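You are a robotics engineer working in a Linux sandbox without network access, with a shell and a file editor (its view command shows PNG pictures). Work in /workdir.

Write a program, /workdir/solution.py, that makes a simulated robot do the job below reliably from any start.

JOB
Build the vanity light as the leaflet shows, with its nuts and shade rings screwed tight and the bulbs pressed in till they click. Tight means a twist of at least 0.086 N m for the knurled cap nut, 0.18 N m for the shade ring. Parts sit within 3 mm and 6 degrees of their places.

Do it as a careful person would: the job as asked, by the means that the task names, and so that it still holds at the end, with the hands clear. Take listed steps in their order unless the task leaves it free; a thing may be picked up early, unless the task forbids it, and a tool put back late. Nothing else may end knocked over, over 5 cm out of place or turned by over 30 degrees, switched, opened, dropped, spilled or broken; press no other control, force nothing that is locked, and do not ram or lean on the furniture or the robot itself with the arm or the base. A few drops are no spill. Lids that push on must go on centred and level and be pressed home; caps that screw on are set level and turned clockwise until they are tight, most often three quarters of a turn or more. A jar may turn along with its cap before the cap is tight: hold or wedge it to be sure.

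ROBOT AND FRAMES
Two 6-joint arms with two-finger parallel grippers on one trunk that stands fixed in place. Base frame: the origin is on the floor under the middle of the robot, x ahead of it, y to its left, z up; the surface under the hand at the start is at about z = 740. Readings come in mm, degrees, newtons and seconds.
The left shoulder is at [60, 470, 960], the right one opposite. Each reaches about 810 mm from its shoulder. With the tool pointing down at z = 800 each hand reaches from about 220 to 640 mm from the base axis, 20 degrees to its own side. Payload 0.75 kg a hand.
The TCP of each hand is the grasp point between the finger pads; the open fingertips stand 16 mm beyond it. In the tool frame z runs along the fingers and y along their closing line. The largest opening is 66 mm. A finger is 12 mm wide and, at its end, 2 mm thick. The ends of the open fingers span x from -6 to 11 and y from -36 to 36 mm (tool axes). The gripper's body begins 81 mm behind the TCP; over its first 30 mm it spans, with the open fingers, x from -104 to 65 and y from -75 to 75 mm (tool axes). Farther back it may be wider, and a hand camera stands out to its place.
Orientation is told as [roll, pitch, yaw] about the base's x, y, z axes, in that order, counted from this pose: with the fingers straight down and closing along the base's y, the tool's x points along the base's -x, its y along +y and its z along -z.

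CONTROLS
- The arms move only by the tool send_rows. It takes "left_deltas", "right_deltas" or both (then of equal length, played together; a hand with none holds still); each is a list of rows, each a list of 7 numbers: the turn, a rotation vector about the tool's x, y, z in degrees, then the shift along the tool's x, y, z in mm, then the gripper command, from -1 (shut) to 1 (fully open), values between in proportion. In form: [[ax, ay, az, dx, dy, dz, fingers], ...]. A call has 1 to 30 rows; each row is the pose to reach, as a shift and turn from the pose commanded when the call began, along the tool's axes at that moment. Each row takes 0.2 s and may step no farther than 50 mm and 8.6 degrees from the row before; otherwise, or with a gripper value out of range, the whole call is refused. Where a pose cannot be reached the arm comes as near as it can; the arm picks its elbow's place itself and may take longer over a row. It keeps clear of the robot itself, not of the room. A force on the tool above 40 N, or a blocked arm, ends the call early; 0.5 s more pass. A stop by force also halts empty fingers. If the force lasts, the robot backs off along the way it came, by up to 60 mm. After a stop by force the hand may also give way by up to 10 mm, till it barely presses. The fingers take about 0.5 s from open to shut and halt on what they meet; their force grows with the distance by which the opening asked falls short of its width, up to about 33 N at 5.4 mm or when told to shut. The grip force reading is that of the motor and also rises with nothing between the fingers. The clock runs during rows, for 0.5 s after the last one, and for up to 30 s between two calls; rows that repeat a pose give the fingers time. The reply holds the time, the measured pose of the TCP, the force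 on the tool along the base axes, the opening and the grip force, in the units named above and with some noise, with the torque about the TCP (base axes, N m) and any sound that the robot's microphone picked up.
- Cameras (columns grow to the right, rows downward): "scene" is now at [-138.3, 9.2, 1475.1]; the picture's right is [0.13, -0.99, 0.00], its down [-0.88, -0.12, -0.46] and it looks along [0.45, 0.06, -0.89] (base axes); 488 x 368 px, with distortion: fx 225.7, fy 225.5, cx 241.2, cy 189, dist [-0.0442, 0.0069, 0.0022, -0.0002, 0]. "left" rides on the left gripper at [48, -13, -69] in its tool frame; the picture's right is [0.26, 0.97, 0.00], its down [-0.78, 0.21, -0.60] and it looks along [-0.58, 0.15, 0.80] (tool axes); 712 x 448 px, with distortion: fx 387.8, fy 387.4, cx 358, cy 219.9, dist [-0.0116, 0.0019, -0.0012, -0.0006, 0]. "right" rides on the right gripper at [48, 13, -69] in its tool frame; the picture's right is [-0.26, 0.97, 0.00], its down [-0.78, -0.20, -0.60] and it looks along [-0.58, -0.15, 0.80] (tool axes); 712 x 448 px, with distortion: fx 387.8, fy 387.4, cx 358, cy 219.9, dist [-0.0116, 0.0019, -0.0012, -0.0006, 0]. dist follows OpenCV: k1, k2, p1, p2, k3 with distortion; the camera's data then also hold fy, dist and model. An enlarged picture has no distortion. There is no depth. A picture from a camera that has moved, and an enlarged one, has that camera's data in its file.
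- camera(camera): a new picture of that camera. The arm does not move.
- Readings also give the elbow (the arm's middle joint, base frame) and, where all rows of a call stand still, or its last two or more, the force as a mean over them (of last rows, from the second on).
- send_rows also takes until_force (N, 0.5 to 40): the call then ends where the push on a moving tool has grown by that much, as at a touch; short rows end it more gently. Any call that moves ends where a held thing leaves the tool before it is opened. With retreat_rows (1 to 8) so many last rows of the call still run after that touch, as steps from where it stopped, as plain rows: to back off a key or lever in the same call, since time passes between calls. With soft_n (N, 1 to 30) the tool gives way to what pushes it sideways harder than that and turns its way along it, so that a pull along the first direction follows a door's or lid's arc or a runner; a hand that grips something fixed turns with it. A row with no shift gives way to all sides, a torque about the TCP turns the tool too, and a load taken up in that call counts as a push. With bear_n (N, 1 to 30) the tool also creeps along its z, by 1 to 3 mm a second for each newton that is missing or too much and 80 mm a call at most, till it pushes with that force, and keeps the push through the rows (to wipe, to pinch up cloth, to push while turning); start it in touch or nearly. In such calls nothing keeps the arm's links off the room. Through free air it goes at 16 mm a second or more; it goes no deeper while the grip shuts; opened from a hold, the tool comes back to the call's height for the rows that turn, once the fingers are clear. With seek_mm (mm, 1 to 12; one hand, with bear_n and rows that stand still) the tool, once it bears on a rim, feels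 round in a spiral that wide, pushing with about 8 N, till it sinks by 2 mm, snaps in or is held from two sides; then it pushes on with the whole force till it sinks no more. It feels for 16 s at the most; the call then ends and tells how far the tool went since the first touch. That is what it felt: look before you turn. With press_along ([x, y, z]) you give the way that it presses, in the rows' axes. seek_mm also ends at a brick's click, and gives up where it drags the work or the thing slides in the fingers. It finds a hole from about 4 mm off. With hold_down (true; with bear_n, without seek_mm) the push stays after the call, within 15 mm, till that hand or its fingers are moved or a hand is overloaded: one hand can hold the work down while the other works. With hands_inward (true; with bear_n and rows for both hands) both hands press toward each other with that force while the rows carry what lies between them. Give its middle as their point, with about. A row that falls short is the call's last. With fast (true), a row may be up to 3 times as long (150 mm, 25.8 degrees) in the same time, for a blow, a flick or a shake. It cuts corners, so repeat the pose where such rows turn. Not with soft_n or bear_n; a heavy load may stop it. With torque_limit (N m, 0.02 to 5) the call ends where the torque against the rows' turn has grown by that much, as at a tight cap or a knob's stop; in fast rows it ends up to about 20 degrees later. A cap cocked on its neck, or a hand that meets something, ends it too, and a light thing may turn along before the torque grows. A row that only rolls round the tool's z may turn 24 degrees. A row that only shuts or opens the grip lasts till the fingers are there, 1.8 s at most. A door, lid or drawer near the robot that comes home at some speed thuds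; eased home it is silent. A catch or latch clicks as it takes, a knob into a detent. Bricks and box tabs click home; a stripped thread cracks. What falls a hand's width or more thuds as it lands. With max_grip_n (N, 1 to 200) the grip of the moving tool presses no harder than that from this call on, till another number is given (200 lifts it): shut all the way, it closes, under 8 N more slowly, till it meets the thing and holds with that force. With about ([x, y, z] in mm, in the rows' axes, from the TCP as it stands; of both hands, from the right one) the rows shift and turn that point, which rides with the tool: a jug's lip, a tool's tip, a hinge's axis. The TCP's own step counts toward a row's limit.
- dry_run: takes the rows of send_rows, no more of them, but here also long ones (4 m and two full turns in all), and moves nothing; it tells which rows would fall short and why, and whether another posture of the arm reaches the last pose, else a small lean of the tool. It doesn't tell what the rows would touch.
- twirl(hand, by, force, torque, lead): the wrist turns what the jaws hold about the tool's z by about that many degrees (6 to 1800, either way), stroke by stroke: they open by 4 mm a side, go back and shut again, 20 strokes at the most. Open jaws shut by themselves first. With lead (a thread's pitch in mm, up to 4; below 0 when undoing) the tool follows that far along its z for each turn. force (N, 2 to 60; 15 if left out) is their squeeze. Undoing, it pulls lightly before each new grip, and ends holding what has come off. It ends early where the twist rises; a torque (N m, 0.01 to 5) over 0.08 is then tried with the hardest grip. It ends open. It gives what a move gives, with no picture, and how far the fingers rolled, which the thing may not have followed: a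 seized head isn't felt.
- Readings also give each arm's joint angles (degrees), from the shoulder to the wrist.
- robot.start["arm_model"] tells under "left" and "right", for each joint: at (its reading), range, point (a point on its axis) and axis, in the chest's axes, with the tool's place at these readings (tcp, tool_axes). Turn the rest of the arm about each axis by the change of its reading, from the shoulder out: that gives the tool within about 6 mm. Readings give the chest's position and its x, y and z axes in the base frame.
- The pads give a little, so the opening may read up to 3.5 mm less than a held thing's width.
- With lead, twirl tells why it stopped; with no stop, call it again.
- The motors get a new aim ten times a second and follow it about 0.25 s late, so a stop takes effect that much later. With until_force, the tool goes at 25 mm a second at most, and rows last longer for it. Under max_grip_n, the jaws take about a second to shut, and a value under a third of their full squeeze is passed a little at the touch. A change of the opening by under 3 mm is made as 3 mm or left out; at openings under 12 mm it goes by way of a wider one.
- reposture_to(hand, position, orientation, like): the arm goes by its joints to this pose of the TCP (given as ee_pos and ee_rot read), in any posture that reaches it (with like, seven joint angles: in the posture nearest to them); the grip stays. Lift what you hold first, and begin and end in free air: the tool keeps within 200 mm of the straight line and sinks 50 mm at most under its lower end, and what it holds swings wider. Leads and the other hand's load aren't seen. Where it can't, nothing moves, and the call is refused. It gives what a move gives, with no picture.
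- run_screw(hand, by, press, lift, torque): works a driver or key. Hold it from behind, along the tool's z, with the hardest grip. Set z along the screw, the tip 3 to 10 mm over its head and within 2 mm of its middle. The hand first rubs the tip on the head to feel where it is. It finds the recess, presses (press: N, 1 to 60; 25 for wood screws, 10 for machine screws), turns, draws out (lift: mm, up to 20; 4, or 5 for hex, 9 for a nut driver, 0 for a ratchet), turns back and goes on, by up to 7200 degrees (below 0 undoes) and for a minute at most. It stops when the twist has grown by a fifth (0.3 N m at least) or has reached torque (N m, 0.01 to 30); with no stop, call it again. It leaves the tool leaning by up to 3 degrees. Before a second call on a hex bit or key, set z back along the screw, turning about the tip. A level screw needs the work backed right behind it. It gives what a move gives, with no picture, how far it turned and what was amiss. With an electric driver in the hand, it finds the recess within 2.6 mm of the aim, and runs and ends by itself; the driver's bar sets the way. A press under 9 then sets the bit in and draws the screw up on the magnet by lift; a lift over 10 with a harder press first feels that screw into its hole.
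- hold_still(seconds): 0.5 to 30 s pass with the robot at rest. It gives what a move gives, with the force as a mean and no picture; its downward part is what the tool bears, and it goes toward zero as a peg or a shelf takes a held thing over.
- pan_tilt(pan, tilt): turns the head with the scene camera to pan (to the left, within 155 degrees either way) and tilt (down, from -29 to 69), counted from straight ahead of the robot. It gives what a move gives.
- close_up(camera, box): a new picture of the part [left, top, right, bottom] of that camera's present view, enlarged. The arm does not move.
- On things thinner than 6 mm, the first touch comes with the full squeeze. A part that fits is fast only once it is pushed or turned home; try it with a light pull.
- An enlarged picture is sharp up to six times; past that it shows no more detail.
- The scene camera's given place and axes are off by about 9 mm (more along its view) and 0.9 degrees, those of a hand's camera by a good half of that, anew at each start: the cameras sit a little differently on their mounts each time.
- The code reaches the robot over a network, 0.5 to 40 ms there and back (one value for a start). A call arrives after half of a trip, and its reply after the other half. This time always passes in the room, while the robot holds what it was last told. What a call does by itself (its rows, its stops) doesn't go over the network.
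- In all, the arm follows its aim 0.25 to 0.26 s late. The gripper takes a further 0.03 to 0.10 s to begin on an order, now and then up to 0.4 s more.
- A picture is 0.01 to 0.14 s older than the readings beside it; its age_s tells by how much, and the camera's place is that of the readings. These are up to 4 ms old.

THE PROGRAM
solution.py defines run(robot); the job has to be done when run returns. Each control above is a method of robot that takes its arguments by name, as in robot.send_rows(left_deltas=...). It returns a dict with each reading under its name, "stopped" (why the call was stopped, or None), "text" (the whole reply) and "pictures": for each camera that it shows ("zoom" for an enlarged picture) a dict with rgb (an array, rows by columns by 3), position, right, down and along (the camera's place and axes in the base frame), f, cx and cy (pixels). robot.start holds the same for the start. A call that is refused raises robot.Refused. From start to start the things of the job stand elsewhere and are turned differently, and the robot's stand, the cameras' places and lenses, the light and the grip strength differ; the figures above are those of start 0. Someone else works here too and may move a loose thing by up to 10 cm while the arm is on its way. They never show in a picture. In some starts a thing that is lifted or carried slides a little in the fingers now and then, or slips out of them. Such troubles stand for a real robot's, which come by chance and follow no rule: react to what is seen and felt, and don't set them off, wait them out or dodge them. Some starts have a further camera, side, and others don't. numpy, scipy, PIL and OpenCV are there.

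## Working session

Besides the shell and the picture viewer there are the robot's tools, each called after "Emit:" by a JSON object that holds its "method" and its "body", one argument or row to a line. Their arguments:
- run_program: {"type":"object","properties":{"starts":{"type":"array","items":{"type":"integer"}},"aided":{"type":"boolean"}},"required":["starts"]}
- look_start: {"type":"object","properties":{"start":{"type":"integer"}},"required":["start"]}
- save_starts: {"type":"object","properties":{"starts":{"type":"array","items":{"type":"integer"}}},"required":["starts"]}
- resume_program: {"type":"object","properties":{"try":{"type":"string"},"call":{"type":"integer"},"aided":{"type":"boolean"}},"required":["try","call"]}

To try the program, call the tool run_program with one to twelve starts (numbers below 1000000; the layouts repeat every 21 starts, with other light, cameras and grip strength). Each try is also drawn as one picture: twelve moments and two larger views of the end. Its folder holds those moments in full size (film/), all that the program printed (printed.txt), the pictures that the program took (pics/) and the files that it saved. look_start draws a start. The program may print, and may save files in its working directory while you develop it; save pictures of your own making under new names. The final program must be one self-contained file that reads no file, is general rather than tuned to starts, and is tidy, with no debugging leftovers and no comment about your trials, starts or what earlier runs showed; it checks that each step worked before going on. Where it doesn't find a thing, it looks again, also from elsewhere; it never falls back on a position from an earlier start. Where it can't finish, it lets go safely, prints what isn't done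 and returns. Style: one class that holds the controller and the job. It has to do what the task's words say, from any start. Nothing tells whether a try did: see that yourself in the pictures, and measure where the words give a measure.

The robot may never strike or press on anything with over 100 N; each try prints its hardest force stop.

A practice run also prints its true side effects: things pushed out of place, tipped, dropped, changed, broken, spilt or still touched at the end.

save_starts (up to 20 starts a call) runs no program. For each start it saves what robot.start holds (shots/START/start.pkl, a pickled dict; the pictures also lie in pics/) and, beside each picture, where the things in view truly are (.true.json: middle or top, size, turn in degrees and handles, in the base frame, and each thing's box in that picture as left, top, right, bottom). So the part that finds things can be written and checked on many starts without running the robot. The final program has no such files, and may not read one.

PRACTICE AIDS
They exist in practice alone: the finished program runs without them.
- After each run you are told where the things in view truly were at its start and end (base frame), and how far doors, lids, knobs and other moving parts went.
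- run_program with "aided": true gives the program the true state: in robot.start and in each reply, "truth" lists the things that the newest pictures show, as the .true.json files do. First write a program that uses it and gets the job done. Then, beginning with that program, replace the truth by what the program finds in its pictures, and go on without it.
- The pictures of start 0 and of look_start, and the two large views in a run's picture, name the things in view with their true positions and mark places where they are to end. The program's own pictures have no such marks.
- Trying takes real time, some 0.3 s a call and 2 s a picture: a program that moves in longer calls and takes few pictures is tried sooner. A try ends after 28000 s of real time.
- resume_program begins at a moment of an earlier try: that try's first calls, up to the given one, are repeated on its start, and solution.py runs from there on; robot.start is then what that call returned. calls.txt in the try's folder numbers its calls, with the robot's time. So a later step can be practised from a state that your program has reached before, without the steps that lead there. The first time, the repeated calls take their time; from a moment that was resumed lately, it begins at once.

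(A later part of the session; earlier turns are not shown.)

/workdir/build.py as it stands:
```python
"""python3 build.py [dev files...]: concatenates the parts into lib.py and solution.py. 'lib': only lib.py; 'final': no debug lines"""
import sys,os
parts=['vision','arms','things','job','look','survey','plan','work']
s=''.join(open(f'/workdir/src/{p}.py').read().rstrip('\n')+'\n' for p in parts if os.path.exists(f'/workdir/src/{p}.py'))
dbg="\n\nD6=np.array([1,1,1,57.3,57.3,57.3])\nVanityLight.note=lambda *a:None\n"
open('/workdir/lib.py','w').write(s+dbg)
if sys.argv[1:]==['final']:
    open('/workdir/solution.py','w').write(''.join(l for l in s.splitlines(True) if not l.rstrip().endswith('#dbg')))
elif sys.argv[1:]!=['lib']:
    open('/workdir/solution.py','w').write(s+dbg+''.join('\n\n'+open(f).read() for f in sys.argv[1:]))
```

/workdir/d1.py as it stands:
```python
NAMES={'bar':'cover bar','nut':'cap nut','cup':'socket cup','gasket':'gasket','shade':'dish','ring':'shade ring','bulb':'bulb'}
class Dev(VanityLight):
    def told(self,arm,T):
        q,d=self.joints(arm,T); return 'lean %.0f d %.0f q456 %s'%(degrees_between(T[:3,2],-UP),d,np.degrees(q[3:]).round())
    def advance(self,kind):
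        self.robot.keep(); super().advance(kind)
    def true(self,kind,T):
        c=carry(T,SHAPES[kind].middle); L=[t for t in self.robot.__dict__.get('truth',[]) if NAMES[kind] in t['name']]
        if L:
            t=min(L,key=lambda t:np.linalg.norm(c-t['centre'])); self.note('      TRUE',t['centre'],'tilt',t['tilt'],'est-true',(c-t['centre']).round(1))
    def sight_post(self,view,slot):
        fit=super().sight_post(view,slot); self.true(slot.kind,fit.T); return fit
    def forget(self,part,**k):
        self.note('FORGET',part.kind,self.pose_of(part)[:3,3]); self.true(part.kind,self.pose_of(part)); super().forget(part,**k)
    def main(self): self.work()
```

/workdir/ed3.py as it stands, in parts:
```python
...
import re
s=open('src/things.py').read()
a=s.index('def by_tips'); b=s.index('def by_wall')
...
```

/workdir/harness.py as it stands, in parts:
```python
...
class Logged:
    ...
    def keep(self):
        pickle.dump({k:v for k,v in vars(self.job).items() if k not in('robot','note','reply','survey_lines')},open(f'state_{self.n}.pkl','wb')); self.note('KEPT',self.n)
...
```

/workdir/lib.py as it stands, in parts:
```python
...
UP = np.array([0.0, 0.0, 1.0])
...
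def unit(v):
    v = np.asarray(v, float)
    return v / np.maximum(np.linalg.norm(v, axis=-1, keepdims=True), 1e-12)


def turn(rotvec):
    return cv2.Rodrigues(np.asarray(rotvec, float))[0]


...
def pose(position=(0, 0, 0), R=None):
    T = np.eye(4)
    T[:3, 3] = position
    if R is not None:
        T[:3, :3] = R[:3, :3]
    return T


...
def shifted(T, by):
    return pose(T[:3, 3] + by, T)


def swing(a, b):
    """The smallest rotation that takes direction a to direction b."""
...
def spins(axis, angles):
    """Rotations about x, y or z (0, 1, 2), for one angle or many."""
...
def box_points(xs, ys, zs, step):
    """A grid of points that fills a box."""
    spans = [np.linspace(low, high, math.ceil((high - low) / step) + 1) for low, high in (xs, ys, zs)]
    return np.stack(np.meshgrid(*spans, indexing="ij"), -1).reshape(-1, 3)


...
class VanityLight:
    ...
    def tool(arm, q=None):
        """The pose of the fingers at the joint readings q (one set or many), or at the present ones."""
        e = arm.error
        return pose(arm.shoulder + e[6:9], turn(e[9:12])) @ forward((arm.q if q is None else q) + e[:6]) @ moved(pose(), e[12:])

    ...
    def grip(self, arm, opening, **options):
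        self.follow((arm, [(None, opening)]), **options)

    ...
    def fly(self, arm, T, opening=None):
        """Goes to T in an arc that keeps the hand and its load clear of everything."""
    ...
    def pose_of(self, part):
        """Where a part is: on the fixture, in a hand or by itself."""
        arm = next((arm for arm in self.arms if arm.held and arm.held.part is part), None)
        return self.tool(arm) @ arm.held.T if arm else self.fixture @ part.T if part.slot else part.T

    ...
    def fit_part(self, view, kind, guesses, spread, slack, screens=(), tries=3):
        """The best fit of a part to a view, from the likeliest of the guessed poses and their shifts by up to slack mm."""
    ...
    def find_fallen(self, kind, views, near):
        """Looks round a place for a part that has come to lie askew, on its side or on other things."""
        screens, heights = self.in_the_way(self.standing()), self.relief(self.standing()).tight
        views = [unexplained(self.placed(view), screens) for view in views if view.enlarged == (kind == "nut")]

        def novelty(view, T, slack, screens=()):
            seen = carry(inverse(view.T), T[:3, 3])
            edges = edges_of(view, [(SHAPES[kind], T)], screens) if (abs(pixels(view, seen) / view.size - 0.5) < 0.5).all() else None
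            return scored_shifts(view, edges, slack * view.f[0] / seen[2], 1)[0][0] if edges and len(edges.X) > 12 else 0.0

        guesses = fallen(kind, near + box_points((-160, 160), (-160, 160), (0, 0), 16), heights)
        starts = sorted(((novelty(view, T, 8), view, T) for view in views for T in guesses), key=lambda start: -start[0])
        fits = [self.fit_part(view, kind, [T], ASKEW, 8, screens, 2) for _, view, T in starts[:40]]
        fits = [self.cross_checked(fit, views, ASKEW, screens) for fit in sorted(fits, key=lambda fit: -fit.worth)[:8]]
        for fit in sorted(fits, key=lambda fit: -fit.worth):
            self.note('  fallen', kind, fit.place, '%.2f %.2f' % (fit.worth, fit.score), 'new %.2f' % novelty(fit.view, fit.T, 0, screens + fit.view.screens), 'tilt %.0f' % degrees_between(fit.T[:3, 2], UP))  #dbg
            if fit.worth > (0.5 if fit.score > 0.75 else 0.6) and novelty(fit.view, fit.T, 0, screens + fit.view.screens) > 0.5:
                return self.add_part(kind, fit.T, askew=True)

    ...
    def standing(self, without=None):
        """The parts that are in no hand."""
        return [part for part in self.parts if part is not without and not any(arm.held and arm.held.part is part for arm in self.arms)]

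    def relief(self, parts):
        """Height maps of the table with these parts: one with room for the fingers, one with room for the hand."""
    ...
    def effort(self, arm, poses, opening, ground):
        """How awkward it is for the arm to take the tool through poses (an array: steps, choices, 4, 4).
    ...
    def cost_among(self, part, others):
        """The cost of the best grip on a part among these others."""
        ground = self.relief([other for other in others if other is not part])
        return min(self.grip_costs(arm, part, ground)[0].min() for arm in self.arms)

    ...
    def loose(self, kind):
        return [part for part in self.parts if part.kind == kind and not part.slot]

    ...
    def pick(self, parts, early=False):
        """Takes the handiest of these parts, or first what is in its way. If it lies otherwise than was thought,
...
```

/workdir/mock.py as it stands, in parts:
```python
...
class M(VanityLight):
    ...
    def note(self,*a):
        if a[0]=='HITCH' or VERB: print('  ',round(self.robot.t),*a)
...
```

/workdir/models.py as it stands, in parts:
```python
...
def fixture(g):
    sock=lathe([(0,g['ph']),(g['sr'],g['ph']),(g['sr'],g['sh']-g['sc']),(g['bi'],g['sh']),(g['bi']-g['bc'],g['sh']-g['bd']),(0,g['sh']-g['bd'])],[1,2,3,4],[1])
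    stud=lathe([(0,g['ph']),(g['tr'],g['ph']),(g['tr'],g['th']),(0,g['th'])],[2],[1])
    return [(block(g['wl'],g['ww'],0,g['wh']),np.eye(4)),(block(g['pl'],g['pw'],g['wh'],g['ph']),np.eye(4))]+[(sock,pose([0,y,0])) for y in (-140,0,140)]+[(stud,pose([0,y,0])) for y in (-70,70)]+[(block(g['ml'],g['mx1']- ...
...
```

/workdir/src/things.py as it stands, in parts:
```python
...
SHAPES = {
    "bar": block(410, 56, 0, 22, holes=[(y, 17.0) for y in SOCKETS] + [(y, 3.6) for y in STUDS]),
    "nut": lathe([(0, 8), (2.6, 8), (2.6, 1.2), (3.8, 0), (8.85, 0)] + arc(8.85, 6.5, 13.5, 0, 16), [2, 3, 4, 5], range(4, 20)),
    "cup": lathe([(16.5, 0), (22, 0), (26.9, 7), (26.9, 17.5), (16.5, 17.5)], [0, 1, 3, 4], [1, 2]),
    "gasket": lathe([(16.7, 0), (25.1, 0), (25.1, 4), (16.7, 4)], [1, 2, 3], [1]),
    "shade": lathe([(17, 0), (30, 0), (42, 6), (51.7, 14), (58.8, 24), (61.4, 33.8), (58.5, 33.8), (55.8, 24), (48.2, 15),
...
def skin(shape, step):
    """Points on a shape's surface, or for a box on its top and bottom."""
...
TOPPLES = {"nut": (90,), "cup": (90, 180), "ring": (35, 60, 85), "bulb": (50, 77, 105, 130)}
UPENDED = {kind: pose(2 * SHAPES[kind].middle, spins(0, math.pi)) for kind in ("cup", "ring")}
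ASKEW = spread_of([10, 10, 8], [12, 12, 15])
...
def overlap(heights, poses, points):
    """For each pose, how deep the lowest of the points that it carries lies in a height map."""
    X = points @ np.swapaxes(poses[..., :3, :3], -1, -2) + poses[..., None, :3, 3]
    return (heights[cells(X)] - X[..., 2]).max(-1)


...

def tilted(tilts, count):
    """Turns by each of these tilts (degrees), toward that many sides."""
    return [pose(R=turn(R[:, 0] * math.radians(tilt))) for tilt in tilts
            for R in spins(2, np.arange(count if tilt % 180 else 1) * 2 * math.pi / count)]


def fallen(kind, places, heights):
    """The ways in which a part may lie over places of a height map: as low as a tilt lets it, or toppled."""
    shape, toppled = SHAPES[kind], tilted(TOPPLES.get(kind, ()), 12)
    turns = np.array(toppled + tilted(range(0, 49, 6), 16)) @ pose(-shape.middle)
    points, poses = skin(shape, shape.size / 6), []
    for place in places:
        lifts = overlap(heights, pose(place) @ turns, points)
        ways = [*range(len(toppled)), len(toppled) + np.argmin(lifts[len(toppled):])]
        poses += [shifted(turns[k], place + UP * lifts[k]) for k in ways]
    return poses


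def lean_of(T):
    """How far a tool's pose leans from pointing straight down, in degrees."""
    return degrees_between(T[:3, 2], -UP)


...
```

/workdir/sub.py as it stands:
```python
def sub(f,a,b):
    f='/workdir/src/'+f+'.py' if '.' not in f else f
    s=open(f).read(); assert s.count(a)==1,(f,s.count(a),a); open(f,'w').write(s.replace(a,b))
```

```bash
cd /workdir && (K=cup V=-v N=180 python3 ff.py 025_start84 > /tmp/ff1.txt 2>&1 &); K=cup V=-v python3 ff.py 025_start85 2>&1 | cut -c1-150; cut -c1-150 /tmp/ff1.txt; grep -h fallen runs/025_start85/notes.txt | head -5 | cut -c1-120
```

```text
025_start85 148 cup -> None 31s  [([471.0, 350.0, 787.0], 48)]
  fallen cup [613.23 366.9  785.52] 0.36 0.59 new 0.10 tilt 89
  fallen cup [625.58 337.76 792.9 ] 0.25 0.33 new 0.30 tilt 83
  fallen cup [626.27 338.66 793.02] 0.24 0.32 new 0.28 tilt 86
  fallen cup [619.89 338.47 799.19] 0.23 0.31 new 0.29 tilt 84
  fallen cup [626.51 337.96 793.32] 0.22 0.29 new 0.30 tilt 96
  fallen cup [638.7  337.71 779.98] 0.20 0.28 new 0.29 tilt 86
  fallen cup [603.86 339.54 793.74] 0.19 0.23 new 0.19 tilt 85
  fallen cup [640.92 383.48 778.79] 0.18 0.23 new 0.18 tilt 96
025_start85 187 cup -> None 26s  [([443.0, 150.0, 796.0], 0), ([444.0, 340.0, 796.0], 0)]
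  fallen cup [286.04 443.29 775.7 ] 0.40 0.67 new 0.00 tilt 93
  fallen cup [285.9  438.23 774.23] 0.36 0.64 new 0.61 tilt 87
  fallen cup [285.95 422.97 774.8 ] 0.28 0.74 new 0.69 tilt 88
  fallen cup [562.54 322.75 779.12] 0.22 0.29 new 0.17 tilt 97
  fallen cup [620.41 337.96 794.  ] 0.21 0.27 new 0.30 tilt 85
  fallen cup [609.61 337.7  784.33] 0.20 0.27 new 0.18 tilt 87
  fallen cup [604.07 332.83 793.6 ] 0.17 0.23 new 0.16 tilt 97
  fallen cup [595.66 277.08 773.61] 0.17 0.26 new 0.13 tilt 76
025_start84 180 cup -> (array([438., 342., 796.]), 1) 37s  [([439.0, 339.0, 796.0], 0)]
  fallen cup [437.88 341.62 796.27] 0.83 0.85 new 0.58 tilt 1
[154 202.4]   fallen cup [478.76 339.97 785.99] 0.73 0.74 new 0.56 tilt 48
[193 256.4]   fallen cup [450.44 331.13 795.71] 0.79 0.80 new 0.61 tilt 2
[241 321.8]   fallen shade [383.18  -7.36 790.87] 0.87 0.88 new 0.82 tilt 41
[272 362.6]   fallen shade [374.67 269.11 782.99] 0.90 0.91 new 0.79 tilt 28
[304 405.6]   fallen shade [543.14 118.8  849.5 ] 0.75 0.85 new 0.81 tilt 45
```

```bash
cd /workdir && python3 - <<'EOF'
from sub import sub
s=open('src/things.py').read()
a=s.index('def tilted('); b=s.index('def lean_of(')
s=s[:a]+'''def tilted(tilts, count):
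    """Turns by each of these tilts (degrees), toward that many sides."""
    return np.array([pose(R=turn(R[:, 0] * math.radians(tilt))) for tilt in tilts
                     for R in spins(2, np.arange(count if tilt % 180 else 1) * 2 * math.pi / count)])


def fallen(kind, places, heights, topple):
    """The poses of a part that has fallen over places of a height map: toppled by that many degrees,
    or with no topple as low as a tilt lets it lie."""
    shape, poses = SHAPES[kind], []
    turns = (tilted([topple], 12) if topple else tilted(range(0, 49, 6), 16)) @ pose(-shape.middle)
    points = skin(shape, shape.size / 6)
    for place in places:
        lifts = overlap(heights, pose(place) @ turns, points)
        poses += [shifted(turns[k], place + UP * lifts[k]) for k in (range(len(turns)) if topple else [np.argmin(lifts)])]
    return poses


'''+s[b:]
open('src/things.py','w').write(s)
sub('survey','''        guesses = fallen(kind, near + box_points((-160, 160), (-160, 160), (0, 0), 16), heights)
        starts = sorted(((novelty(view, T, 8), view, T) for view in views for T in guesses), key=lambda start: -start[0])
        fits = [self.fit_part(view, kind, [T], ASKEW, 8, screens, 2) for _, view, T in starts[:40]]
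''','''        places, fits = near + box_points((-160, 160), (-160, 160), (0, 0), 16), []
        for topple in (0, *TOPPLES.get(kind, ())):
            starts = [(novelty(view, T, 8), view, T) for T in fallen(kind, places, heights, topple) for view in views]
            fits += [self.fit_part(view, kind, [T], ASKEW, 8, screens, 2)
                     for _, view, T in sorted(starts, key=lambda start: -start[0])[:25 if topple else 40]]
''')
EOF
python3 build.py lib; (K="cup ring bulb nut" python3 ff.py 025_start84 025_start85 025_start88 > /tmp/ff1.txt 2>&1 &); K="cup ring bulb nut" timeout 560 python3 ff.py 025_start89 025_start91 025_start94 2>&1 | cut -c1-150; cut -c1-150 /tmp/ff1.txt
```

```text
025_start89 54 nut -> None 2s  [([546.0, -23.0, 758.0], 87)]
025_start89 120 cup -> (array([ 442., -134.,  796.]), 2) 32s  [([443.0, -136.0, 796.0], 0), ([346.0, -270.0, 758.0], 0)]
025_start89 149 cup -> (array([380.,  75., 766.]), 31) 32s  [([443.0, -90.0, 796.0], 0), ([381.0, 73.0, 768.0], 31)]
025_start94 110 cup -> (array([479.,  34., 784.]), 35) 57s  [([506.0, -91.0, 758.0], 0), ([476.0, 36.0, 785.0], 36)]
025_start94 137 cup -> (array([389., 235., 769.]), 38) 42s  [([443.0, 389.0, 796.0], 0), ([384.0, 237.0, 769.0], 38)]
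025_start94 165 cup -> (array([553.,  51., 755.]), 179) 41s  [([548.0, 53.0, 758.0], 180), ([443.0, 249.0, 796.0], 0)]
025_start94 347 ring -> None 83s  [([572.0, 109.0, 759.0], 0), ([633.0, 174.0, 757.0], 19)]
025_start94 438 bulb -> (array([460., 345., 849.]), 27) 131s  []
```

```bash
cd /workdir && cat > d3.py <<'EOF'
import os
START=int(os.getcwd().split('start')[-1])
class Dev(Dev):
    liars=('cup','ring') if START%2 else ()
    def advance(self,kind):
        if not hasattr(self,'rng'): self.rng=np.random.default_rng(START); self.tricks=set()
        if kind in self.liars and kind not in self.tricks and self.loose(kind) and not any(a.held for a in self.arms) and all(s.done for s in self.slots if s.part):
            self.tricks.add(kind); p=min(self.loose(kind),key=lambda p:self.cost_among(p,self.parts)); p.T=p.T@UPENDED[kind]; p.liar=True; self.note('LIAR',kind,p.T[:3,3])
        liar=[p for p in self.parts if getattr(p,'liar',0)]
        if liar and not any(a.held for a in self.arms):
            if liar[0].T[2,2]>.8: liar[0].liar=False; self.note('TRULY INVERTED NOW'); self.true(liar[0].kind,liar[0].T)
            else: self.robot.keep(); return self.pick(liar,early=True)
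        super().advance(kind)
    def sight_part(self,arm,part,P):
        R=super().sight_part(arm,part,P); self.true(part.kind,part.T)
        if getattr(part,'liar',0) and R[:3,2]@P[:3,2]<0:
            part.T=part.T@UPENDED[part.kind]; R=pose(part.T[:3,3],swing(P[:3,2],part.T[:3,2])@P[:3,:3])
        return R
    def deliver(self,arm):
        kind=arm.held.part.kind
        if not self.liars and kind not in self.tricks and kind in ('nut','ring','bulb','gasket')+('bar',)*(START%4==0) and not arm.held.grip.squashes and self.rng.random()<(1 if kind=='bar' else .6):
            self.tricks.add(kind); T=self.tool(arm); g=self.relief(self.standing())
            for _ in range(30):
                U=shifted(T,UP*self.rng.uniform(10,90)+unit((self.fixture[:3,3]-T[:3,3])*[1,1,0])*self.rng.uniform(0,90))
                if self.effort(arm,np.array([[U]]),arm.gap,g)[0]<25 and overlap(g.tight,U@arm.held.T,skin(SHAPES[kind],8))<-10: self.fly(arm,U); break
            self.note('DROP',kind,self.pose_of(arm.held.part)[:3,3]); self.grip(arm,arm.held.grip.opening,free=False)
        super().deliver(arm)
EOF
cut -c1-150 /tmp/ff1.txt
```

```text
(no output)
```

```bash
cd /workdir && python3 build.py d1.py d3.py harness.py && python3 -c "import ast;ast.parse(open('solution.py').read())"
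cut -c1-150 /tmp/ff1.txt
```

```text
(no output)
```

Emit:
{"method": "run_program", "body": {
  "starts": [149,151,153,157,159,148,152,154,158,162],
  "aided": true
}}

```text
start 149: the program ran to its end; ended at 1284 s after 821 calls; force stops 0; side effects: none; picture: runs/029_start149/film.png
truly, at the start (base frame, mm): lamp cover bar middle [327.0, 200.0, 760.0], turned -90.0 degrees; socket cup middle [303.0, -111.0, 758.0], turned -87.0 degrees; shade gasket middle [573.0, 405.0, 759.0], turned 90.0 degrees; frosted dish shade middle [333.0, 561.0, 766.0], turned 20.0 degrees; socket cup middle [339.0, -220.0, 758.0], turned -110.0 degrees; shade gasket middle [573.0, 325.0, 759.0], turned 90.0 degrees; frosted dish shade middle [523.0, 530.0, 766.0], turned -95.0 degrees; socket cup middle [440.0, -105.0, 758.0], turned -63.0 degrees; shade gasket middle [573.0, 245.0, 759.0], turned 90.0 degrees; frosted dish shade middle [602.0, -143.0, 766.0], turned -45.0 degrees; knurled cap nut middle [420.0, -170.0, 759.0], turned 90.0 degrees; knurled cap nut middle [383.0, -161.0, 759.0], turned 90.0 degrees; shade ring middle [622.0, 148.0, 759.0], turned -177.0 degrees; push-in bulb middle [333.0, 771.0, 759.0], turned 140.0 degrees; shade ring middle [557.0, 87.0, 759.0], turned 174.0 degrees; push-in bulb middle [584.0, 730.0, 759.0], turned -58.0 degrees
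truly, at the end (base frame, mm): lamp cover bar middle [443.0, 203.0, 776.0], turned -92.0 degrees; socket cup middle [448.0, 342.0, 796.0], turned 158.0 degrees; shade gasket middle [443.0, 203.0, 807.0], turned 61.0 degrees; frosted dish shade middle [437.0, 63.0, 826.0], turned -159.0 degrees; socket cup middle [443.0, 203.0, 796.0], turned 158.0 degrees; shade gasket middle [448.0, 342.0, 807.0], turned 73.0 degrees; frosted dish shade middle [442.0, 202.0, 826.0], turned -103.0 degrees; socket cup middle [438.0, 62.0, 796.0], turned 36.0 degrees; shade gasket middle [438.0, 62.0, 807.0], turned 50.0 degrees; frosted dish shade middle [447.0, 343.0, 826.0], turned 20.0 degrees; shade ring middle [437.0, 62.0, 823.0], turned -37.0 degrees; push-in bulb middle [437.0, 62.0, 854.0], turned 99.0 degrees; shade ring middle [447.0, 342.0, 823.0], turned -96.0 degrees; push-in bulb middle [447.0, 342.0, 854.0], turned 58.0 degrees; shade ring middle [442.0, 202.0, 823.0], turned -50.0 degrees; push-in bulb middle [442.0, 202.0, 854.0], turned -141.0 degrees
The vanity light is built.

start 151: the program ran to its end; ended at 1242 s after 850 calls; force stops 0; side effects: none; picture: runs/029_start151/film.png
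truly, at the start (base frame, mm): lamp cover bar middle [327.0, 150.0, 760.0], turned -90.0 degrees; socket cup middle [366.0, -294.0, 758.0], turned -3.0 degrees; shade gasket middle [573.0, 355.0, 759.0], turned 90.0 degrees; frosted dish shade middle [356.0, 506.0, 766.0], turned 120.0 degrees; socket cup middle [294.0, -162.0, 758.0], turned 129.0 degrees; shade gasket middle [573.0, 275.0, 759.0], turned 90.0 degrees; frosted dish shade middle [540.0, 475.0, 766.0], turned 90.0 degrees; socket cup middle [420.0, -140.0, 758.0], turned 90.0 degrees; shade gasket middle [573.0, 195.0, 759.0], turned 90.0 degrees; frosted dish shade middle [602.0, -231.0, 766.0], turned -146.0 degrees; knurled cap nut middle [479.0, -206.0, 759.0], turned 109.0 degrees; knurled cap nut middle [637.0, -56.0, 749.0], turned -93.0 degrees; shade ring middle [536.0, 102.0, 759.0], turned -172.0 degrees; push-in bulb middle [416.0, 660.0, 759.0], turned 141.0 degrees; shade ring middle [570.0, 16.0, 759.0], turned 49.0 degrees; push-in bulb middle [549.0, 719.0, 759.0], turned 152.0 degrees
truly, at the end (base frame, mm): lamp cover bar middle [436.0, 151.0, 776.0], turned -91.0 degrees; shade gasket middle [436.0, 152.0, 807.0], turned 50.0 degrees; frosted dish shade middle [438.0, 291.0, 826.0], turned -16.0 degrees; socket cup middle [434.0, 12.0, 796.0], turned -172.0 degrees; shade gasket middle [437.0, 292.0, 807.0], turned 78.0 degrees; frosted dish shade middle [436.0, 151.0, 826.0], turned 6.0 degrees; socket cup middle [437.0, 291.0, 796.0], turned 150.0 degrees; shade gasket middle [434.0, 12.0, 807.0], turned 12.0 degrees; frosted dish shade middle [435.0, 13.0, 826.0], turned -95.0 degrees; knurled cap nut middle [435.0, 82.0, 796.0], turned -15.0 degrees; knurled cap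 nut middle [436.0, 222.0, 796.0], turned -122.0 degrees; shade ring middle [436.0, 292.0, 823.0], turned -45.0 degrees; push-in bulb middle [434.0, 12.0, 854.0], turned 151.0 degrees; shade ring middle [435.0, 152.0, 823.0], turned -4.0 degrees; push-in bulb middle [435.0, 152.0, 854.0], turned -160.0 degrees; shade ring middle [434.0, 12.0, 823.0], turned 80.0 degrees
The vanity light is built.

start 153: the program ran to its end; ended at 1277 s after 851 calls; force stops 0; side effects: none; picture: runs/029_start153/film.png
truly, at the start (base frame, mm): lamp cover bar middle [377.0, 200.0, 760.0], turned -90.0 degrees; socket cup middle [321.0, -96.0, 755.0], turned 14.0 degrees; shade gasket middle [623.0, 405.0, 759.0], turned 90.0 degrees; frosted dish shade middle [362.0, 670.0, 766.0], turned -92.0 degrees; socket cup middle [366.0, -192.0, 758.0], turned 62.0 degrees; shade gasket middle [623.0, 325.0, 759.0], turned 90.0 degrees; frosted dish shade middle [646.0, 535.0, 766.0], turned -116.0 degrees; socket cup middle [470.0, -90.0, 758.0], turned 90.0 degrees; shade gasket middle [623.0, 245.0, 759.0], turned 90.0 degrees; frosted dish shade middle [619.0, -150.0, 766.0], turned -155.0 degrees; knurled cap nut middle [494.0, -150.0, 759.0], turned -32.0 degrees; knurled cap nut middle [552.0, -268.0, 759.0], turned 173.0 degrees; shade ring middle [606.0, 150.0, 759.0], turned 79.0 degrees; push-in bulb middle [652.0, 668.0, 767.0], turned 106.0 degrees; shade ring middle [673.0, 71.0, 759.0], turned 57.0 degrees; push-in bulb middle [517.0, 725.0, 759.0], turned 25.0 degrees
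truly, at the end (base frame, mm): lamp cover bar middle [488.0, 204.0, 776.0], turned -91.0 degrees; frosted dish shade middle [489.0, 203.0, 826.0], turned -172.0 degrees; frosted dish shade middle [491.0, 343.0, 826.0], turned -140.0 degrees; socket cup middle [490.0, 344.0, 796.0], turned -111.0 degrees; frosted dish shade middle [486.0, 63.0, 826.0], turned -136.0 degrees; knurled cap nut middle [489.0, 273.0, 796.0], turned 8.0 degrees; knurled cap nut middle [487.0, 133.0, 796.0], turned -136.0 degrees; shade ring middle [490.0, 343.0, 823.0], turned -103.0 degrees; push-in bulb middle [490.0, 343.0, 854.0], turned -108.0 degrees; shade ring middle [488.0, 203.0, 823.0], turned 160.0 degrees; push-in bulb middle [486.0, 63.0, 854.0], turned 45.0 degrees; shade ring middle [486.0, 63.0, 823.0], turned 89.0 degrees; push-in bulb middle [488.0, 203.0, 854.0], turned 89.0 degrees; lamp backplate middle [488.0, 203.0, 789.0], turned -91.0 degrees; lamp parts board middle [505.0, 200.0, 751.0], turned -90.0 degrees; blue t-shirt middle [683.0, -406.0, 772.0], its own corners (two of the hem, then the upper outer ends) [[604.0, -410.0, 741.0], [676.0, -402.0, 741.0], [732.0, -504.0, 741.0], [628.0, -329.0, 741.0]], the middle of its top edge [767.0, -429.0, 745.0], 21% lying open
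The vanity light is built.

start 157: the program ran to its end; ended at 1139 s after 761 calls; force stops 0; side effects: none; picture: runs/029_start157/film.png
truly, at the start (base frame, mm): lamp cover bar middle [327.0, 250.0, 760.0], turned -90.0 degrees; socket cup middle [506.0, -91.0, 758.0], turned 38.0 degrees; shade gasket middle [573.0, 455.0, 759.0], turned 90.0 degrees; frosted dish shade middle [314.0, 754.0, 762.0], turned 47.0 degrees; socket cup middle [347.0, -142.0, 758.0], turned 74.0 degrees; shade gasket middle [573.0, 375.0, 759.0], turned 90.0 degrees; frosted dish shade middle [540.0, 575.0, 766.0], turned 90.0 degrees; socket cup middle [420.0, -40.0, 758.0], turned 90.0 degrees; shade gasket middle [573.0, 295.0, 759.0], turned 90.0 degrees; frosted dish shade middle [629.0, -87.0, 765.0], turned -172.0 degrees; knurled cap nut middle [436.0, -103.0, 759.0], turned 146.0 degrees; knurled cap nut middle [431.0, -311.0, 750.0], turned -120.0 degrees; shade ring middle [572.0, 109.0, 759.0], turned 91.0 degrees; push-in bulb middle [269.0, 514.0, 763.0], turned -58.0 degrees; shade ring middle [633.0, 174.0, 757.0], turned 4.0 degrees; push-in bulb middle [696.0, 576.0, 759.0], turned 106.0 degrees
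truly, at the end (base frame, mm): lamp cover bar middle [437.0, 251.0, 776.0], turned -91.0 degrees; socket cup middle [437.0, 251.0, 796.0], turned 88.0 degrees; frosted dish shade middle [437.0, 111.0, 826.0], turned -49.0 degrees; frosted dish shade middle [438.0, 250.0, 826.0], turned 50.0 degrees; frosted dish shade middle [439.0, 391.0, 826.0], turned 5.0 degrees; knurled cap nut middle [438.0, 321.0, 796.0], turned -14.0 degrees; shade ring middle [437.0, 251.0, 823.0], turned -139.0 degrees; push-in bulb middle [437.0, 251.0, 854.0], turned 134.0 degrees; shade ring middle [438.0, 391.0, 823.0], turned -128.0 degrees; push-in bulb middle [435.0, 111.0, 854.0], turned -173.0 degrees; shade ring middle [435.0, 111.0, 823.0], turned 61.0 degrees; push-in bulb middle [438.0, 391.0, 854.0], turned 50.0 degrees; lamp backplate middle [437.0, 251.0, 789.0], turned -91.0 degrees; lamp parts board middle [455.0, 250.0, 751.0], turned -90.0 degrees; blue t-shirt middle [633.0, -356.0, 772.0], its own corners (two of the hem, then the upper outer ends) [[554.0, -360.0, 741.0], [626.0, -352.0, 741.0], [682.0, -454.0, 741.0], [578.0, -279.0, 741.0]], the middle of its top edge [717.0, -379.0, 745.0], 21% lying open
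The vanity light is built.

start 159: the program ran to its end; ended at 1155 s after 719 calls; force stops 0; side effects: none; picture: runs/029_start159/film.png
truly, at the start (base frame, mm): lamp cover bar middle [327.0, 150.0, 760.0], turned -90.0 degrees; socket cup middle [622.0, -81.0, 758.0], turned 175.0 degrees; shade gasket middle [573.0, 355.0, 759.0], turned 90.0 degrees; frosted dish shade middle [326.0, 470.0, 766.0], turned -177.0 degrees; socket cup middle [280.0, -300.0, 757.0], turned 82.0 degrees; shade gasket middle [573.0, 275.0, 759.0], turned 90.0 degrees; frosted dish shade middle [540.0, 475.0, 766.0], turned 90.0 degrees; socket cup middle [404.0, -150.0, 758.0], turned -99.0 degrees; shade gasket middle [573.0, 195.0, 759.0], turned 90.0 degrees; frosted dish shade middle [545.0, -185.0, 766.0], turned 90.0 degrees; knurled cap nut middle [456.0, -226.0, 759.0], turned 142.0 degrees; knurled cap nut middle [375.0, -238.0, 759.0], turned -86.0 degrees; shade ring middle [573.0, 105.0, 759.0], turned 90.0 degrees; push-in bulb middle [418.0, 655.0, 759.0], turned -142.0 degrees; shade ring middle [538.0, 1.0, 759.0], turned 95.0 degrees; push-in bulb middle [723.0, 495.0, 759.0], turned 76.0 degrees
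truly, at the end (base frame, mm): lamp cover bar middle [440.0, 150.0, 776.0], turned -90.0 degrees; socket cup middle [442.0, 150.0, 796.0], turned -98.0 degrees; shade gasket middle [440.0, 151.0, 807.0], turned 59.0 degrees; frosted dish shade middle [442.0, 149.0, 826.0], turned -104.0 degrees; shade gasket middle [442.0, 290.0, 807.0], turned 88.0 degrees; frosted dish shade middle [443.0, 289.0, 826.0], turned 117.0 degrees; socket cup middle [440.0, 11.0, 796.0], turned -162.0 degrees; shade gasket middle [440.0, 11.0, 807.0], turned 51.0 degrees; frosted dish shade middle [439.0, 12.0, 826.0], turned 81.0 degrees; knurled cap nut middle [441.0, 220.0, 796.0], turned 179.0 degrees; shade ring middle [378.0, 435.0, 759.0], turned 130.0 degrees; push-in bulb middle [418.0, 655.0, 759.0], turned -142.0 degrees; shade ring middle [442.0, 289.0, 823.0], turned -126.0 degrees; push-in bulb middle [723.0, 495.0, 759.0], turned 76.0 degrees; shade ring middle [542.0, -311.0, 759.0], turned -41.0 degrees; push-in bulb middle [585.0, 666.0, 759.0], turned 1.0 degrees
Stopped: the ring did not go onto its post.
Not done: ring, ring, ring, bulb, bulb, bulb.

start 148: the program ran to its end; ended at 953 s after 702 calls; force stops 0; side effects: none; picture: runs/029_start148/film.png
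truly, at the start (base frame, mm): lamp cover bar middle [317.0, 131.0, 760.0], turned 97.0 degrees; socket cup middle [277.0, -142.0, 756.0], turned 46.0 degrees; shade gasket middle [573.0, 355.0, 759.0], turned 90.0 degrees; frosted dish shade middle [370.0, 475.0, 766.0], turned 90.0 degrees; socket cup middle [335.0, -279.0, 758.0], turned -61.0 degrees; shade gasket middle [573.0, 275.0, 759.0], turned 90.0 degrees; frosted dish shade middle [540.0, 475.0, 766.0], turned 90.0 degrees; socket cup middle [442.0, -138.0, 758.0], turned 3.0 degrees; shade gasket middle [573.0, 195.0, 759.0], turned 90.0 degrees; frosted dish shade middle [563.0, -179.0, 766.0], turned 90.0 degrees; knurled cap nut middle [438.0, -202.0, 759.0], turned -164.0 degrees; knurled cap nut middle [376.0, -393.0, 750.0], turned 64.0 degrees; shade ring middle [588.0, 87.0, 759.0], turned -100.0 degrees; push-in bulb middle [449.0, 687.0, 759.0], turned -31.0 degrees; shade ring middle [573.0, 25.0, 759.0], turned 90.0 degrees; push-in bulb middle [565.0, 743.0, 759.0], turned 90.0 degrees
truly, at the end (base frame, mm): lamp cover bar middle [435.0, 152.0, 776.0], turned 90.0 degrees; frosted dish shade middle [437.0, 152.0, 826.0], turned 153.0 degrees; frosted dish shade middle [434.0, 293.0, 826.0], turned 73.0 degrees; socket cup middle [437.0, 12.0, 796.0], turned 52.0 degrees; frosted dish shade middle [437.0, 11.0, 826.0], turned 125.0 degrees; knurled cap nut middle [437.0, 82.0, 796.0], turned -52.0 degrees; shade ring middle [435.0, 292.0, 823.0], turned -18.0 degrees; push-in bulb middle [437.0, 12.0, 854.0], turned 131.0 degrees; shade ring middle [436.0, 152.0, 823.0], turned 101.0 degrees; push-in bulb middle [436.0, 152.0, 854.0], turned -10.0 degrees; shade ring middle [437.0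, 12.0, 823.0], turned 66.0 degrees; push-in bulb middle [435.0, 292.0, 854.0], turned 42.0 degrees; blue t-shirt middle [633.0, -456.0, 772.0], its own corners (two of the hem, then the upper outer ends) [[554.0, -460.0, 741.0], [626.0, -452.0, 741.0], [682.0, -554.0, 741.0], [578.0, -379.0, 741.0]], the middle of its top edge [717.0, -479.0, 745.0], 21% lying open; lamp backplate middle [436.0, 152.0, 789.0], turned -90.0 degrees; lamp parts board middle [455.0, 150.0, 751.0], turned -90.0 degrees
The vanity light is built.

start 152: the program ran to its end; ended at 742 s after 451 calls; force stops 0; side effects: none; picture: runs/029_start152/film.png
truly, at the start (base frame, mm): lamp cover bar middle [327.0, 50.0, 760.0], turned -90.0 degrees; socket cup middle [344.0, -206.0, 758.0], turned -76.0 degrees; shade gasket middle [573.0, 255.0, 759.0], turned 90.0 degrees; frosted dish shade middle [370.0, 375.0, 766.0], turned 90.0 degrees; socket cup middle [356.0, -387.0, 758.0], turned -162.0 degrees; shade gasket middle [573.0, 175.0, 759.0], turned 90.0 degrees; frosted dish shade middle [559.0, 383.0, 766.0], turned 161.0 degrees; socket cup middle [424.0, -265.0, 758.0], turned -113.0 degrees; shade gasket middle [573.0, 95.0, 759.0], turned 90.0 degrees; frosted dish shade middle [562.0, -307.0, 766.0], turned 28.0 degrees; knurled cap nut middle [420.0, -320.0, 759.0], turned 90.0 degrees; knurled cap nut middle [276.0, -386.0, 750.0], turned 142.0 degrees; shade ring middle [548.0, -157.0, 759.0], turned 80.0 degrees; push-in bulb middle [342.0, 574.0, 759.0], turned -162.0 degrees; shade ring middle [611.0, -47.0, 759.0], turned 128.0 degrees; push-in bulb middle [512.0, 544.0, 763.0], turned 27.0 degrees
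truly, at the end (base frame, mm): lamp cover bar middle [439.0, 48.0, 776.0], turned -91.0 degrees; socket cup middle [344.0, -206.0, 758.0], turned -76.0 degrees; shade gasket middle [573.0, 255.0, 759.0], turned 90.0 degrees; frosted dish shade middle [370.0, 375.0, 766.0], turned 90.0 degrees; socket cup middle [356.0, -387.0, 758.0], turned -162.0 degrees; shade gasket middle [573.0, 175.0, 759.0], turned 90.0 degrees; frosted dish shade middle [559.0, 383.0, 766.0], turned 161.0 degrees; socket cup middle [424.0, -265.0, 758.0], turned -113.0 degrees; shade gasket middle [573.0, 95.0, 759.0], turned 90.0 degrees; frosted dish shade middle [562.0, -307.0, 766.0], turned 28.0 degrees; knurled cap nut middle [426.0, -263.0, 758.0], turned 21.0 degrees; shade ring middle [548.0, -157.0, 759.0], turned 80.0 degrees; push-in bulb middle [342.0, 574.0, 759.0], turned -162.0 degrees; shade ring middle [611.0, -47.0, 759.0], turned 128.0 degrees; push-in bulb middle [511.0, 544.0, 763.0], turned 27.0 degrees; shade ring middle [621.0, -163.0, 759.0], turned -129.0 degrees
Stopped: the nut is not where it was.
Not done: nut, cup, cup, cup, gasket, gasket, gasket, shade, shade, shade, ring, ring, ring, bulb, bulb, bulb.

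start 154: the program ran to its end; ended at 1833 s after 1099 calls; force stops 0; side effects: none; picture: runs/029_start154/film.png
truly, at the start (base frame, mm): lamp cover bar middle [327.0, 50.0, 760.0], turned -90.0 degrees; socket cup middle [330.0, -230.0, 758.0], turned 90.0 degrees; shade gasket middle [573.0, 255.0, 759.0], turned 90.0 degrees; frosted dish shade middle [370.0, 375.0, 766.0], turned 90.0 degrees; socket cup middle [340.0, -387.0, 758.0], turned 79.0 degrees; shade gasket middle [573.0, 175.0, 759.0], turned 90.0 degrees; frosted dish shade middle [540.0, 375.0, 766.0], turned 90.0 degrees; socket cup middle [420.0, -240.0, 758.0], turned 90.0 degrees; shade gasket middle [573.0, 95.0, 759.0], turned 90.0 degrees; frosted dish shade middle [562.0, -340.0, 766.0], turned -88.0 degrees; knurled cap nut middle [411.0, -304.0, 759.0], turned -1.0 degrees; knurled cap nut middle [261.0, -344.0, 750.0], turned -121.0 degrees; shade ring middle [545.0, -214.0, 759.0], turned 45.0 degrees; push-in bulb middle [272.0, 482.0, 763.0], turned -178.0 degrees; shade ring middle [584.0, -98.0, 759.0], turned 59.0 degrees; push-in bulb middle [696.0, 399.0, 759.0], turned -172.0 degrees
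truly, at the end (base frame, mm): lamp cover bar middle [433.0, 49.0, 776.0], turned -90.0 degrees; socket cup middle [433.0, -93.0, 796.0], turned 99.0 degrees; shade gasket middle [434.0, -92.0, 807.0], turned 126.0 degrees; frosted dish shade middle [434.0, 47.0, 826.0], turned -35.0 degrees; socket cup middle [436.0, 188.0, 796.0], turned -112.0 degrees; shade gasket middle [435.0, 187.0, 807.0], turned 141.0 degrees; frosted dish shade middle [435.0, 188.0, 826.0], turned 74.0 degrees; socket cup middle [435.0, 47.0, 796.0], turned -130.0 degrees; shade gasket middle [434.0, 48.0, 807.0], turned 165.0 degrees; frosted dish shade middle [435.0, -93.0, 826.0], turned -62.0 degrees; knurled cap nut middle [434.0, -22.0, 796.0], turned 132.0 degrees; shade ring middle [433.0, -92.0, 823.0], turned 34.0 degrees; push-in bulb middle [433.0, -92.0, 854.0], turned 132.0 degrees; shade ring middle [435.0, 188.0, 823.0], turned 10.0 degrees; push-in bulb middle [435.0, 188.0, 854.0], turned -177.0 degrees; shade ring middle [434.0, 48.0, 823.0], turned -111.0 degrees
The vanity light is built.

start 158: the program ran to its end; ended at 977 s after 666 calls; force stops 0; side effects: none; picture: runs/029_start158/film.png
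truly, at the start (base frame, mm): lamp cover bar middle [327.0, 350.0, 760.0], turned -90.0 degrees; socket cup middle [349.0, -36.0, 758.0], turned 57.0 degrees; shade gasket middle [573.0, 555.0, 759.0], turned 90.0 degrees; frosted dish shade middle [370.0, 675.0, 766.0], turned 90.0 degrees; socket cup middle [363.0, -139.0, 754.0], turned 60.0 degrees; shade gasket middle [573.0, 475.0, 759.0], turned 90.0 degrees; frosted dish shade middle [540.0, 675.0, 766.0], turned 90.0 degrees; socket cup middle [420.0, 60.0, 758.0], turned 90.0 degrees; shade gasket middle [573.0, 395.0, 759.0], turned 90.0 degrees; frosted dish shade middle [642.0, 2.0, 763.0], turned 101.0 degrees; knurled cap nut middle [451.0, 9.0, 759.0], turned 25.0 degrees; knurled cap nut middle [324.0, 99.0, 759.0], turned -65.0 degrees; shade ring middle [573.0, 305.0, 759.0], turned 90.0 degrees; push-in bulb middle [489.0, 796.0, 772.0], turned 63.0 degrees; shade ring middle [607.0, 213.0, 759.0], turned 24.0 degrees; push-in bulb middle [303.0, 796.0, 768.0], turned 169.0 degrees
truly, at the end (base frame, mm): lamp cover bar middle [443.0, 350.0, 776.0], turned -90.0 degrees; socket cup middle [443.0, 210.0, 796.0], turned 87.0 degrees; frosted dish shade middle [444.0, 350.0, 826.0], turned -51.0 degrees; frosted dish shade middle [443.0, 210.0, 826.0], turned 30.0 degrees; frosted dish shade middle [443.0, 490.0, 826.0], turned -34.0 degrees; knurled cap nut middle [442.0, 280.0, 796.0], turned -118.0 degrees; knurled cap nut middle [443.0, 420.0, 796.0], turned -39.0 degrees; shade ring middle [443.0, 350.0, 823.0], turned 22.0 degrees; push-in bulb middle [443.0, 490.0, 854.0], turned -23.0 degrees; shade ring middle [442.0, 210.0, 823.0], turned -56.0 degrees; push-in bulb middle [442.0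, 210.0, 854.0], turned 100.0 degrees; shade ring middle [443.0, 490.0, 823.0], turned 150.0 degrees; push-in bulb middle [443.0, 350.0, 854.0], turned 88.0 degrees; lamp backplate middle [443.0, 350.0, 789.0], turned -90.0 degrees; lamp parts board middle [455.0, 350.0, 751.0], turned -90.0 degrees; blue t-shirt middle [633.0, -256.0, 772.0], its own corners (two of the hem, then the upper outer ends) [[554.0, -260.0, 741.0], [626.0, -252.0, 741.0], [682.0, -354.0, 741.0], [578.0, -179.0, 741.0]], the middle of its top edge [717.0, -279.0, 745.0], 21% lying open
The vanity light is built.

start 162: the program ran to its end; ended at 933 s after 655 calls; force stops 0; side effects: none; picture: runs/029_start162/film.png
truly, at the start (base frame, mm): lamp cover bar middle [327.0, 250.0, 760.0], turned -90.0 degrees; socket cup middle [292.0, -43.0, 758.0], turned 165.0 degrees; shade gasket middle [573.0, 455.0, 759.0], turned 90.0 degrees; frosted dish shade middle [370.0, 575.0, 766.0], turned 90.0 degrees; socket cup middle [379.0, -172.0, 758.0], turned -2.0 degrees; shade gasket middle [573.0, 375.0, 759.0], turned 90.0 degrees; frosted dish shade middle [527.0, 610.0, 766.0], turned 87.0 degrees; socket cup middle [467.0, -32.0, 758.0], turned 56.0 degrees; shade gasket middle [573.0, 295.0, 759.0], turned 90.0 degrees; frosted dish shade middle [606.0, -139.0, 766.0], turned 46.0 degrees; knurled cap nut middle [420.0, -120.0, 759.0], turned 90.0 degrees; knurled cap nut middle [445.0, -290.0, 750.0], turned -119.0 degrees; shade ring middle [563.0, 199.0, 759.0], turned -33.0 degrees; push-in bulb middle [443.0, 786.0, 759.0], turned -178.0 degrees; shade ring middle [573.0, 125.0, 759.0], turned 90.0 degrees; push-in bulb middle [282.0, 735.0, 763.0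], turned -143.0 degrees
truly, at the end (base frame, mm): lamp cover bar middle [443.0, 252.0, 776.0], turned -90.0 degrees; frosted dish shade middle [442.0, 249.0, 826.0], turned 151.0 degrees; frosted dish shade middle [442.0, 110.0, 826.0], turned 21.0 degrees; frosted dish shade middle [444.0, 390.0, 826.0], turned 103.0 degrees; knurled cap nut middle [443.0, 180.0, 796.0], turned 44.0 degrees; shade ring middle [442.0, 390.0, 823.0], turned -135.0 degrees; push-in bulb middle [442.0, 390.0, 854.0], turned -45.0 degrees; shade ring middle [443.0, 110.0, 823.0], turned 38.0 degrees; push-in bulb middle [442.0, 250.0, 854.0], turned -68.0 degrees; shade ring middle [442.0, 250.0, 823.0], turned 137.0 degrees; push-in bulb middle [443.0, 110.0, 854.0], turned 83.0 degrees; lamp backplate middle [442.0, 250.0, 789.0], turned -90.0 degrees; lamp parts board middle [455.0, 250.0, 751.0], turned -90.0 degrees; blue t-shirt middle [633.0, -356.0, 772.0], its own corners (two of the hem, then the upper outer ends) [[554.0, -360.0, 741.0], [626.0, -352.0, 741.0], [682.0, -454.0, 741.0], [578.0, -279.0, 741.0]], the middle of its top edge [717.0, -379.0, 745.0], 21% lying open
The vanity light is built.
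```

```bash
cd /workdir; for s in 159 154 152; do echo == $s; grep 'HITCH\|LIAR\|TRULY\|DROP' runs/029_start$s/notes.txt | cut -c1-110; done; grep -H 'real sec' runs/029_*/notes.txt | sed 's#runs/029_##; s#/notes.txt##' | tr '\n' ' '
```

```text
== 159
[187 307.1] LIAR cup [ 401.86 -153.    767.03]
[197 320.4] HITCH the cup lies otherwise in the fingers
[199 321.6] HITCH the cup lies otherwise in the fingers
[201 323.0] HITCH the cup lies otherwise in the fingers
[203 324.3] HITCH the cup lies otherwise in the fingers
[214 339.0] HITCH the cup slipped out of the fingers
[449 612.5] LIAR ring [329.35 198.18 768.6 ]
[469 639.9] TRULY INVERTED NOW
[527 729.3] HITCH the ring is not tight yet
[568 876.7] HITCH the ring does not meet its seat
[593 898.1] HITCH the ring does not take the thread: it may be upside down
[605 912.7] HITCH the ring did not go onto its post
[611 936.2] HITCH the ring did not go onto its post
[620 950.9] HITCH the ring did not go onto its post
[628 964.7] HITCH the ring did not go onto its post
[647 985.2] HITCH the ring did not go onto its post
[653 1007.6] HITCH the ring did not go onto its post
[661 1031.1] HITCH the ring did not go onto its post
[669 1055.8] HITCH the ring did not go onto its post
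[686 1075.0] HITCH the ring did not go onto its post
[694 1098.5] HITCH the ring did not go onto its post
[703 1122.8] HITCH the ring did not go onto its post
[711 1146.4] HITCH the ring did not go onto its post
== 154
[37 46.1] DROP bulb [625.45 452.29 844.45]
[39 48.6] HITCH the bulb slipped out of the fingers
[74 94.0] DROP nut [ 415.06 -295.75  853.3 ]
[76 96.5] HITCH the nut slipped out of the fingers
[178 255.0] HITCH the nut is not where it was
[195 294.0] HITCH the nut is not where it was
[216 338.3] HITCH the nut is not where it was
[233 375.6] HITCH the nut is not where it was
[250 412.9] HITCH the nut is not where it was
[267 450.2] HITCH the nut is not where it was
[316 562.0] HITCH the nut is not where it was
[348 636.8] HITCH the nut is not where it was
[380 709.2] HITCH the nut is not where it was
[397 746.9] HITCH the nut is not where it was
[414 784.3] HITCH the nut is not where it was
[461 891.6] HITCH the nut is not where it was
[672 1252.4] DROP gasket [381.68   9.8  852.63]
[674 1255.7] HITCH the gasket slipped out of the fingers
[688 1279.3] HITCH the fingers missed the gasket
[833 1452.4] DROP ring [ 532.66 -176.84  850.94]
[835 1454.9] HITCH the ring slipped out of the fingers
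== 152
[37 46.0] DROP bar [328.86  59.58 796.69]
[39 48.4] HITCH the bar slipped out of the fingers
[48 60.7] HITCH the bar slipped out of the fingers
[77 94.3] DROP nut [ 421.86 -252.04  819.41]
[79 96.5] HITCH the nut slipped out of the fingers
[155 168.5] HITCH a nut was not found
[162 186.2] HITCH the nut slipped out of the fingers
[265 359.4] HITCH the fingers missed the nut
[269 362.8] HITCH the nut is not where it was
[288 406.8] HITCH the nut is not where it was
[305 445.2] HITCH the nut is not where it was
[322 482.4] HITCH the nut is not where it was
[358 562.0] HITCH the nut is not where it was
[375 598.9] HITCH the nut is not where it was
[426 714.6] HITCH the fingers missed the nut
[435 723.4] HITCH the fingers missed the nut
[441 729.6] HITCH the fingers missed the nut
[448 736.8] HITCH the fingers missed the nut
[450 739.9] HITCH the nut is not where it was
start148:[702 953.0] real seconds 2199 start149:[821 1283.8] real seconds 3401 start151:[850 1242.2] real seconds 3286 start152:[451 742.1] real seconds 1808 start153:[851 1277.1] real seconds 3190 start154:[1099 1832.5] real seconds 4898 start157:[761 1139.2] real seconds 2957 start158:[666 977.3] real seconds 2246 start159:[719 1154.5] real seconds 3078 start162:[655 932.7] real seconds 2123 
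```

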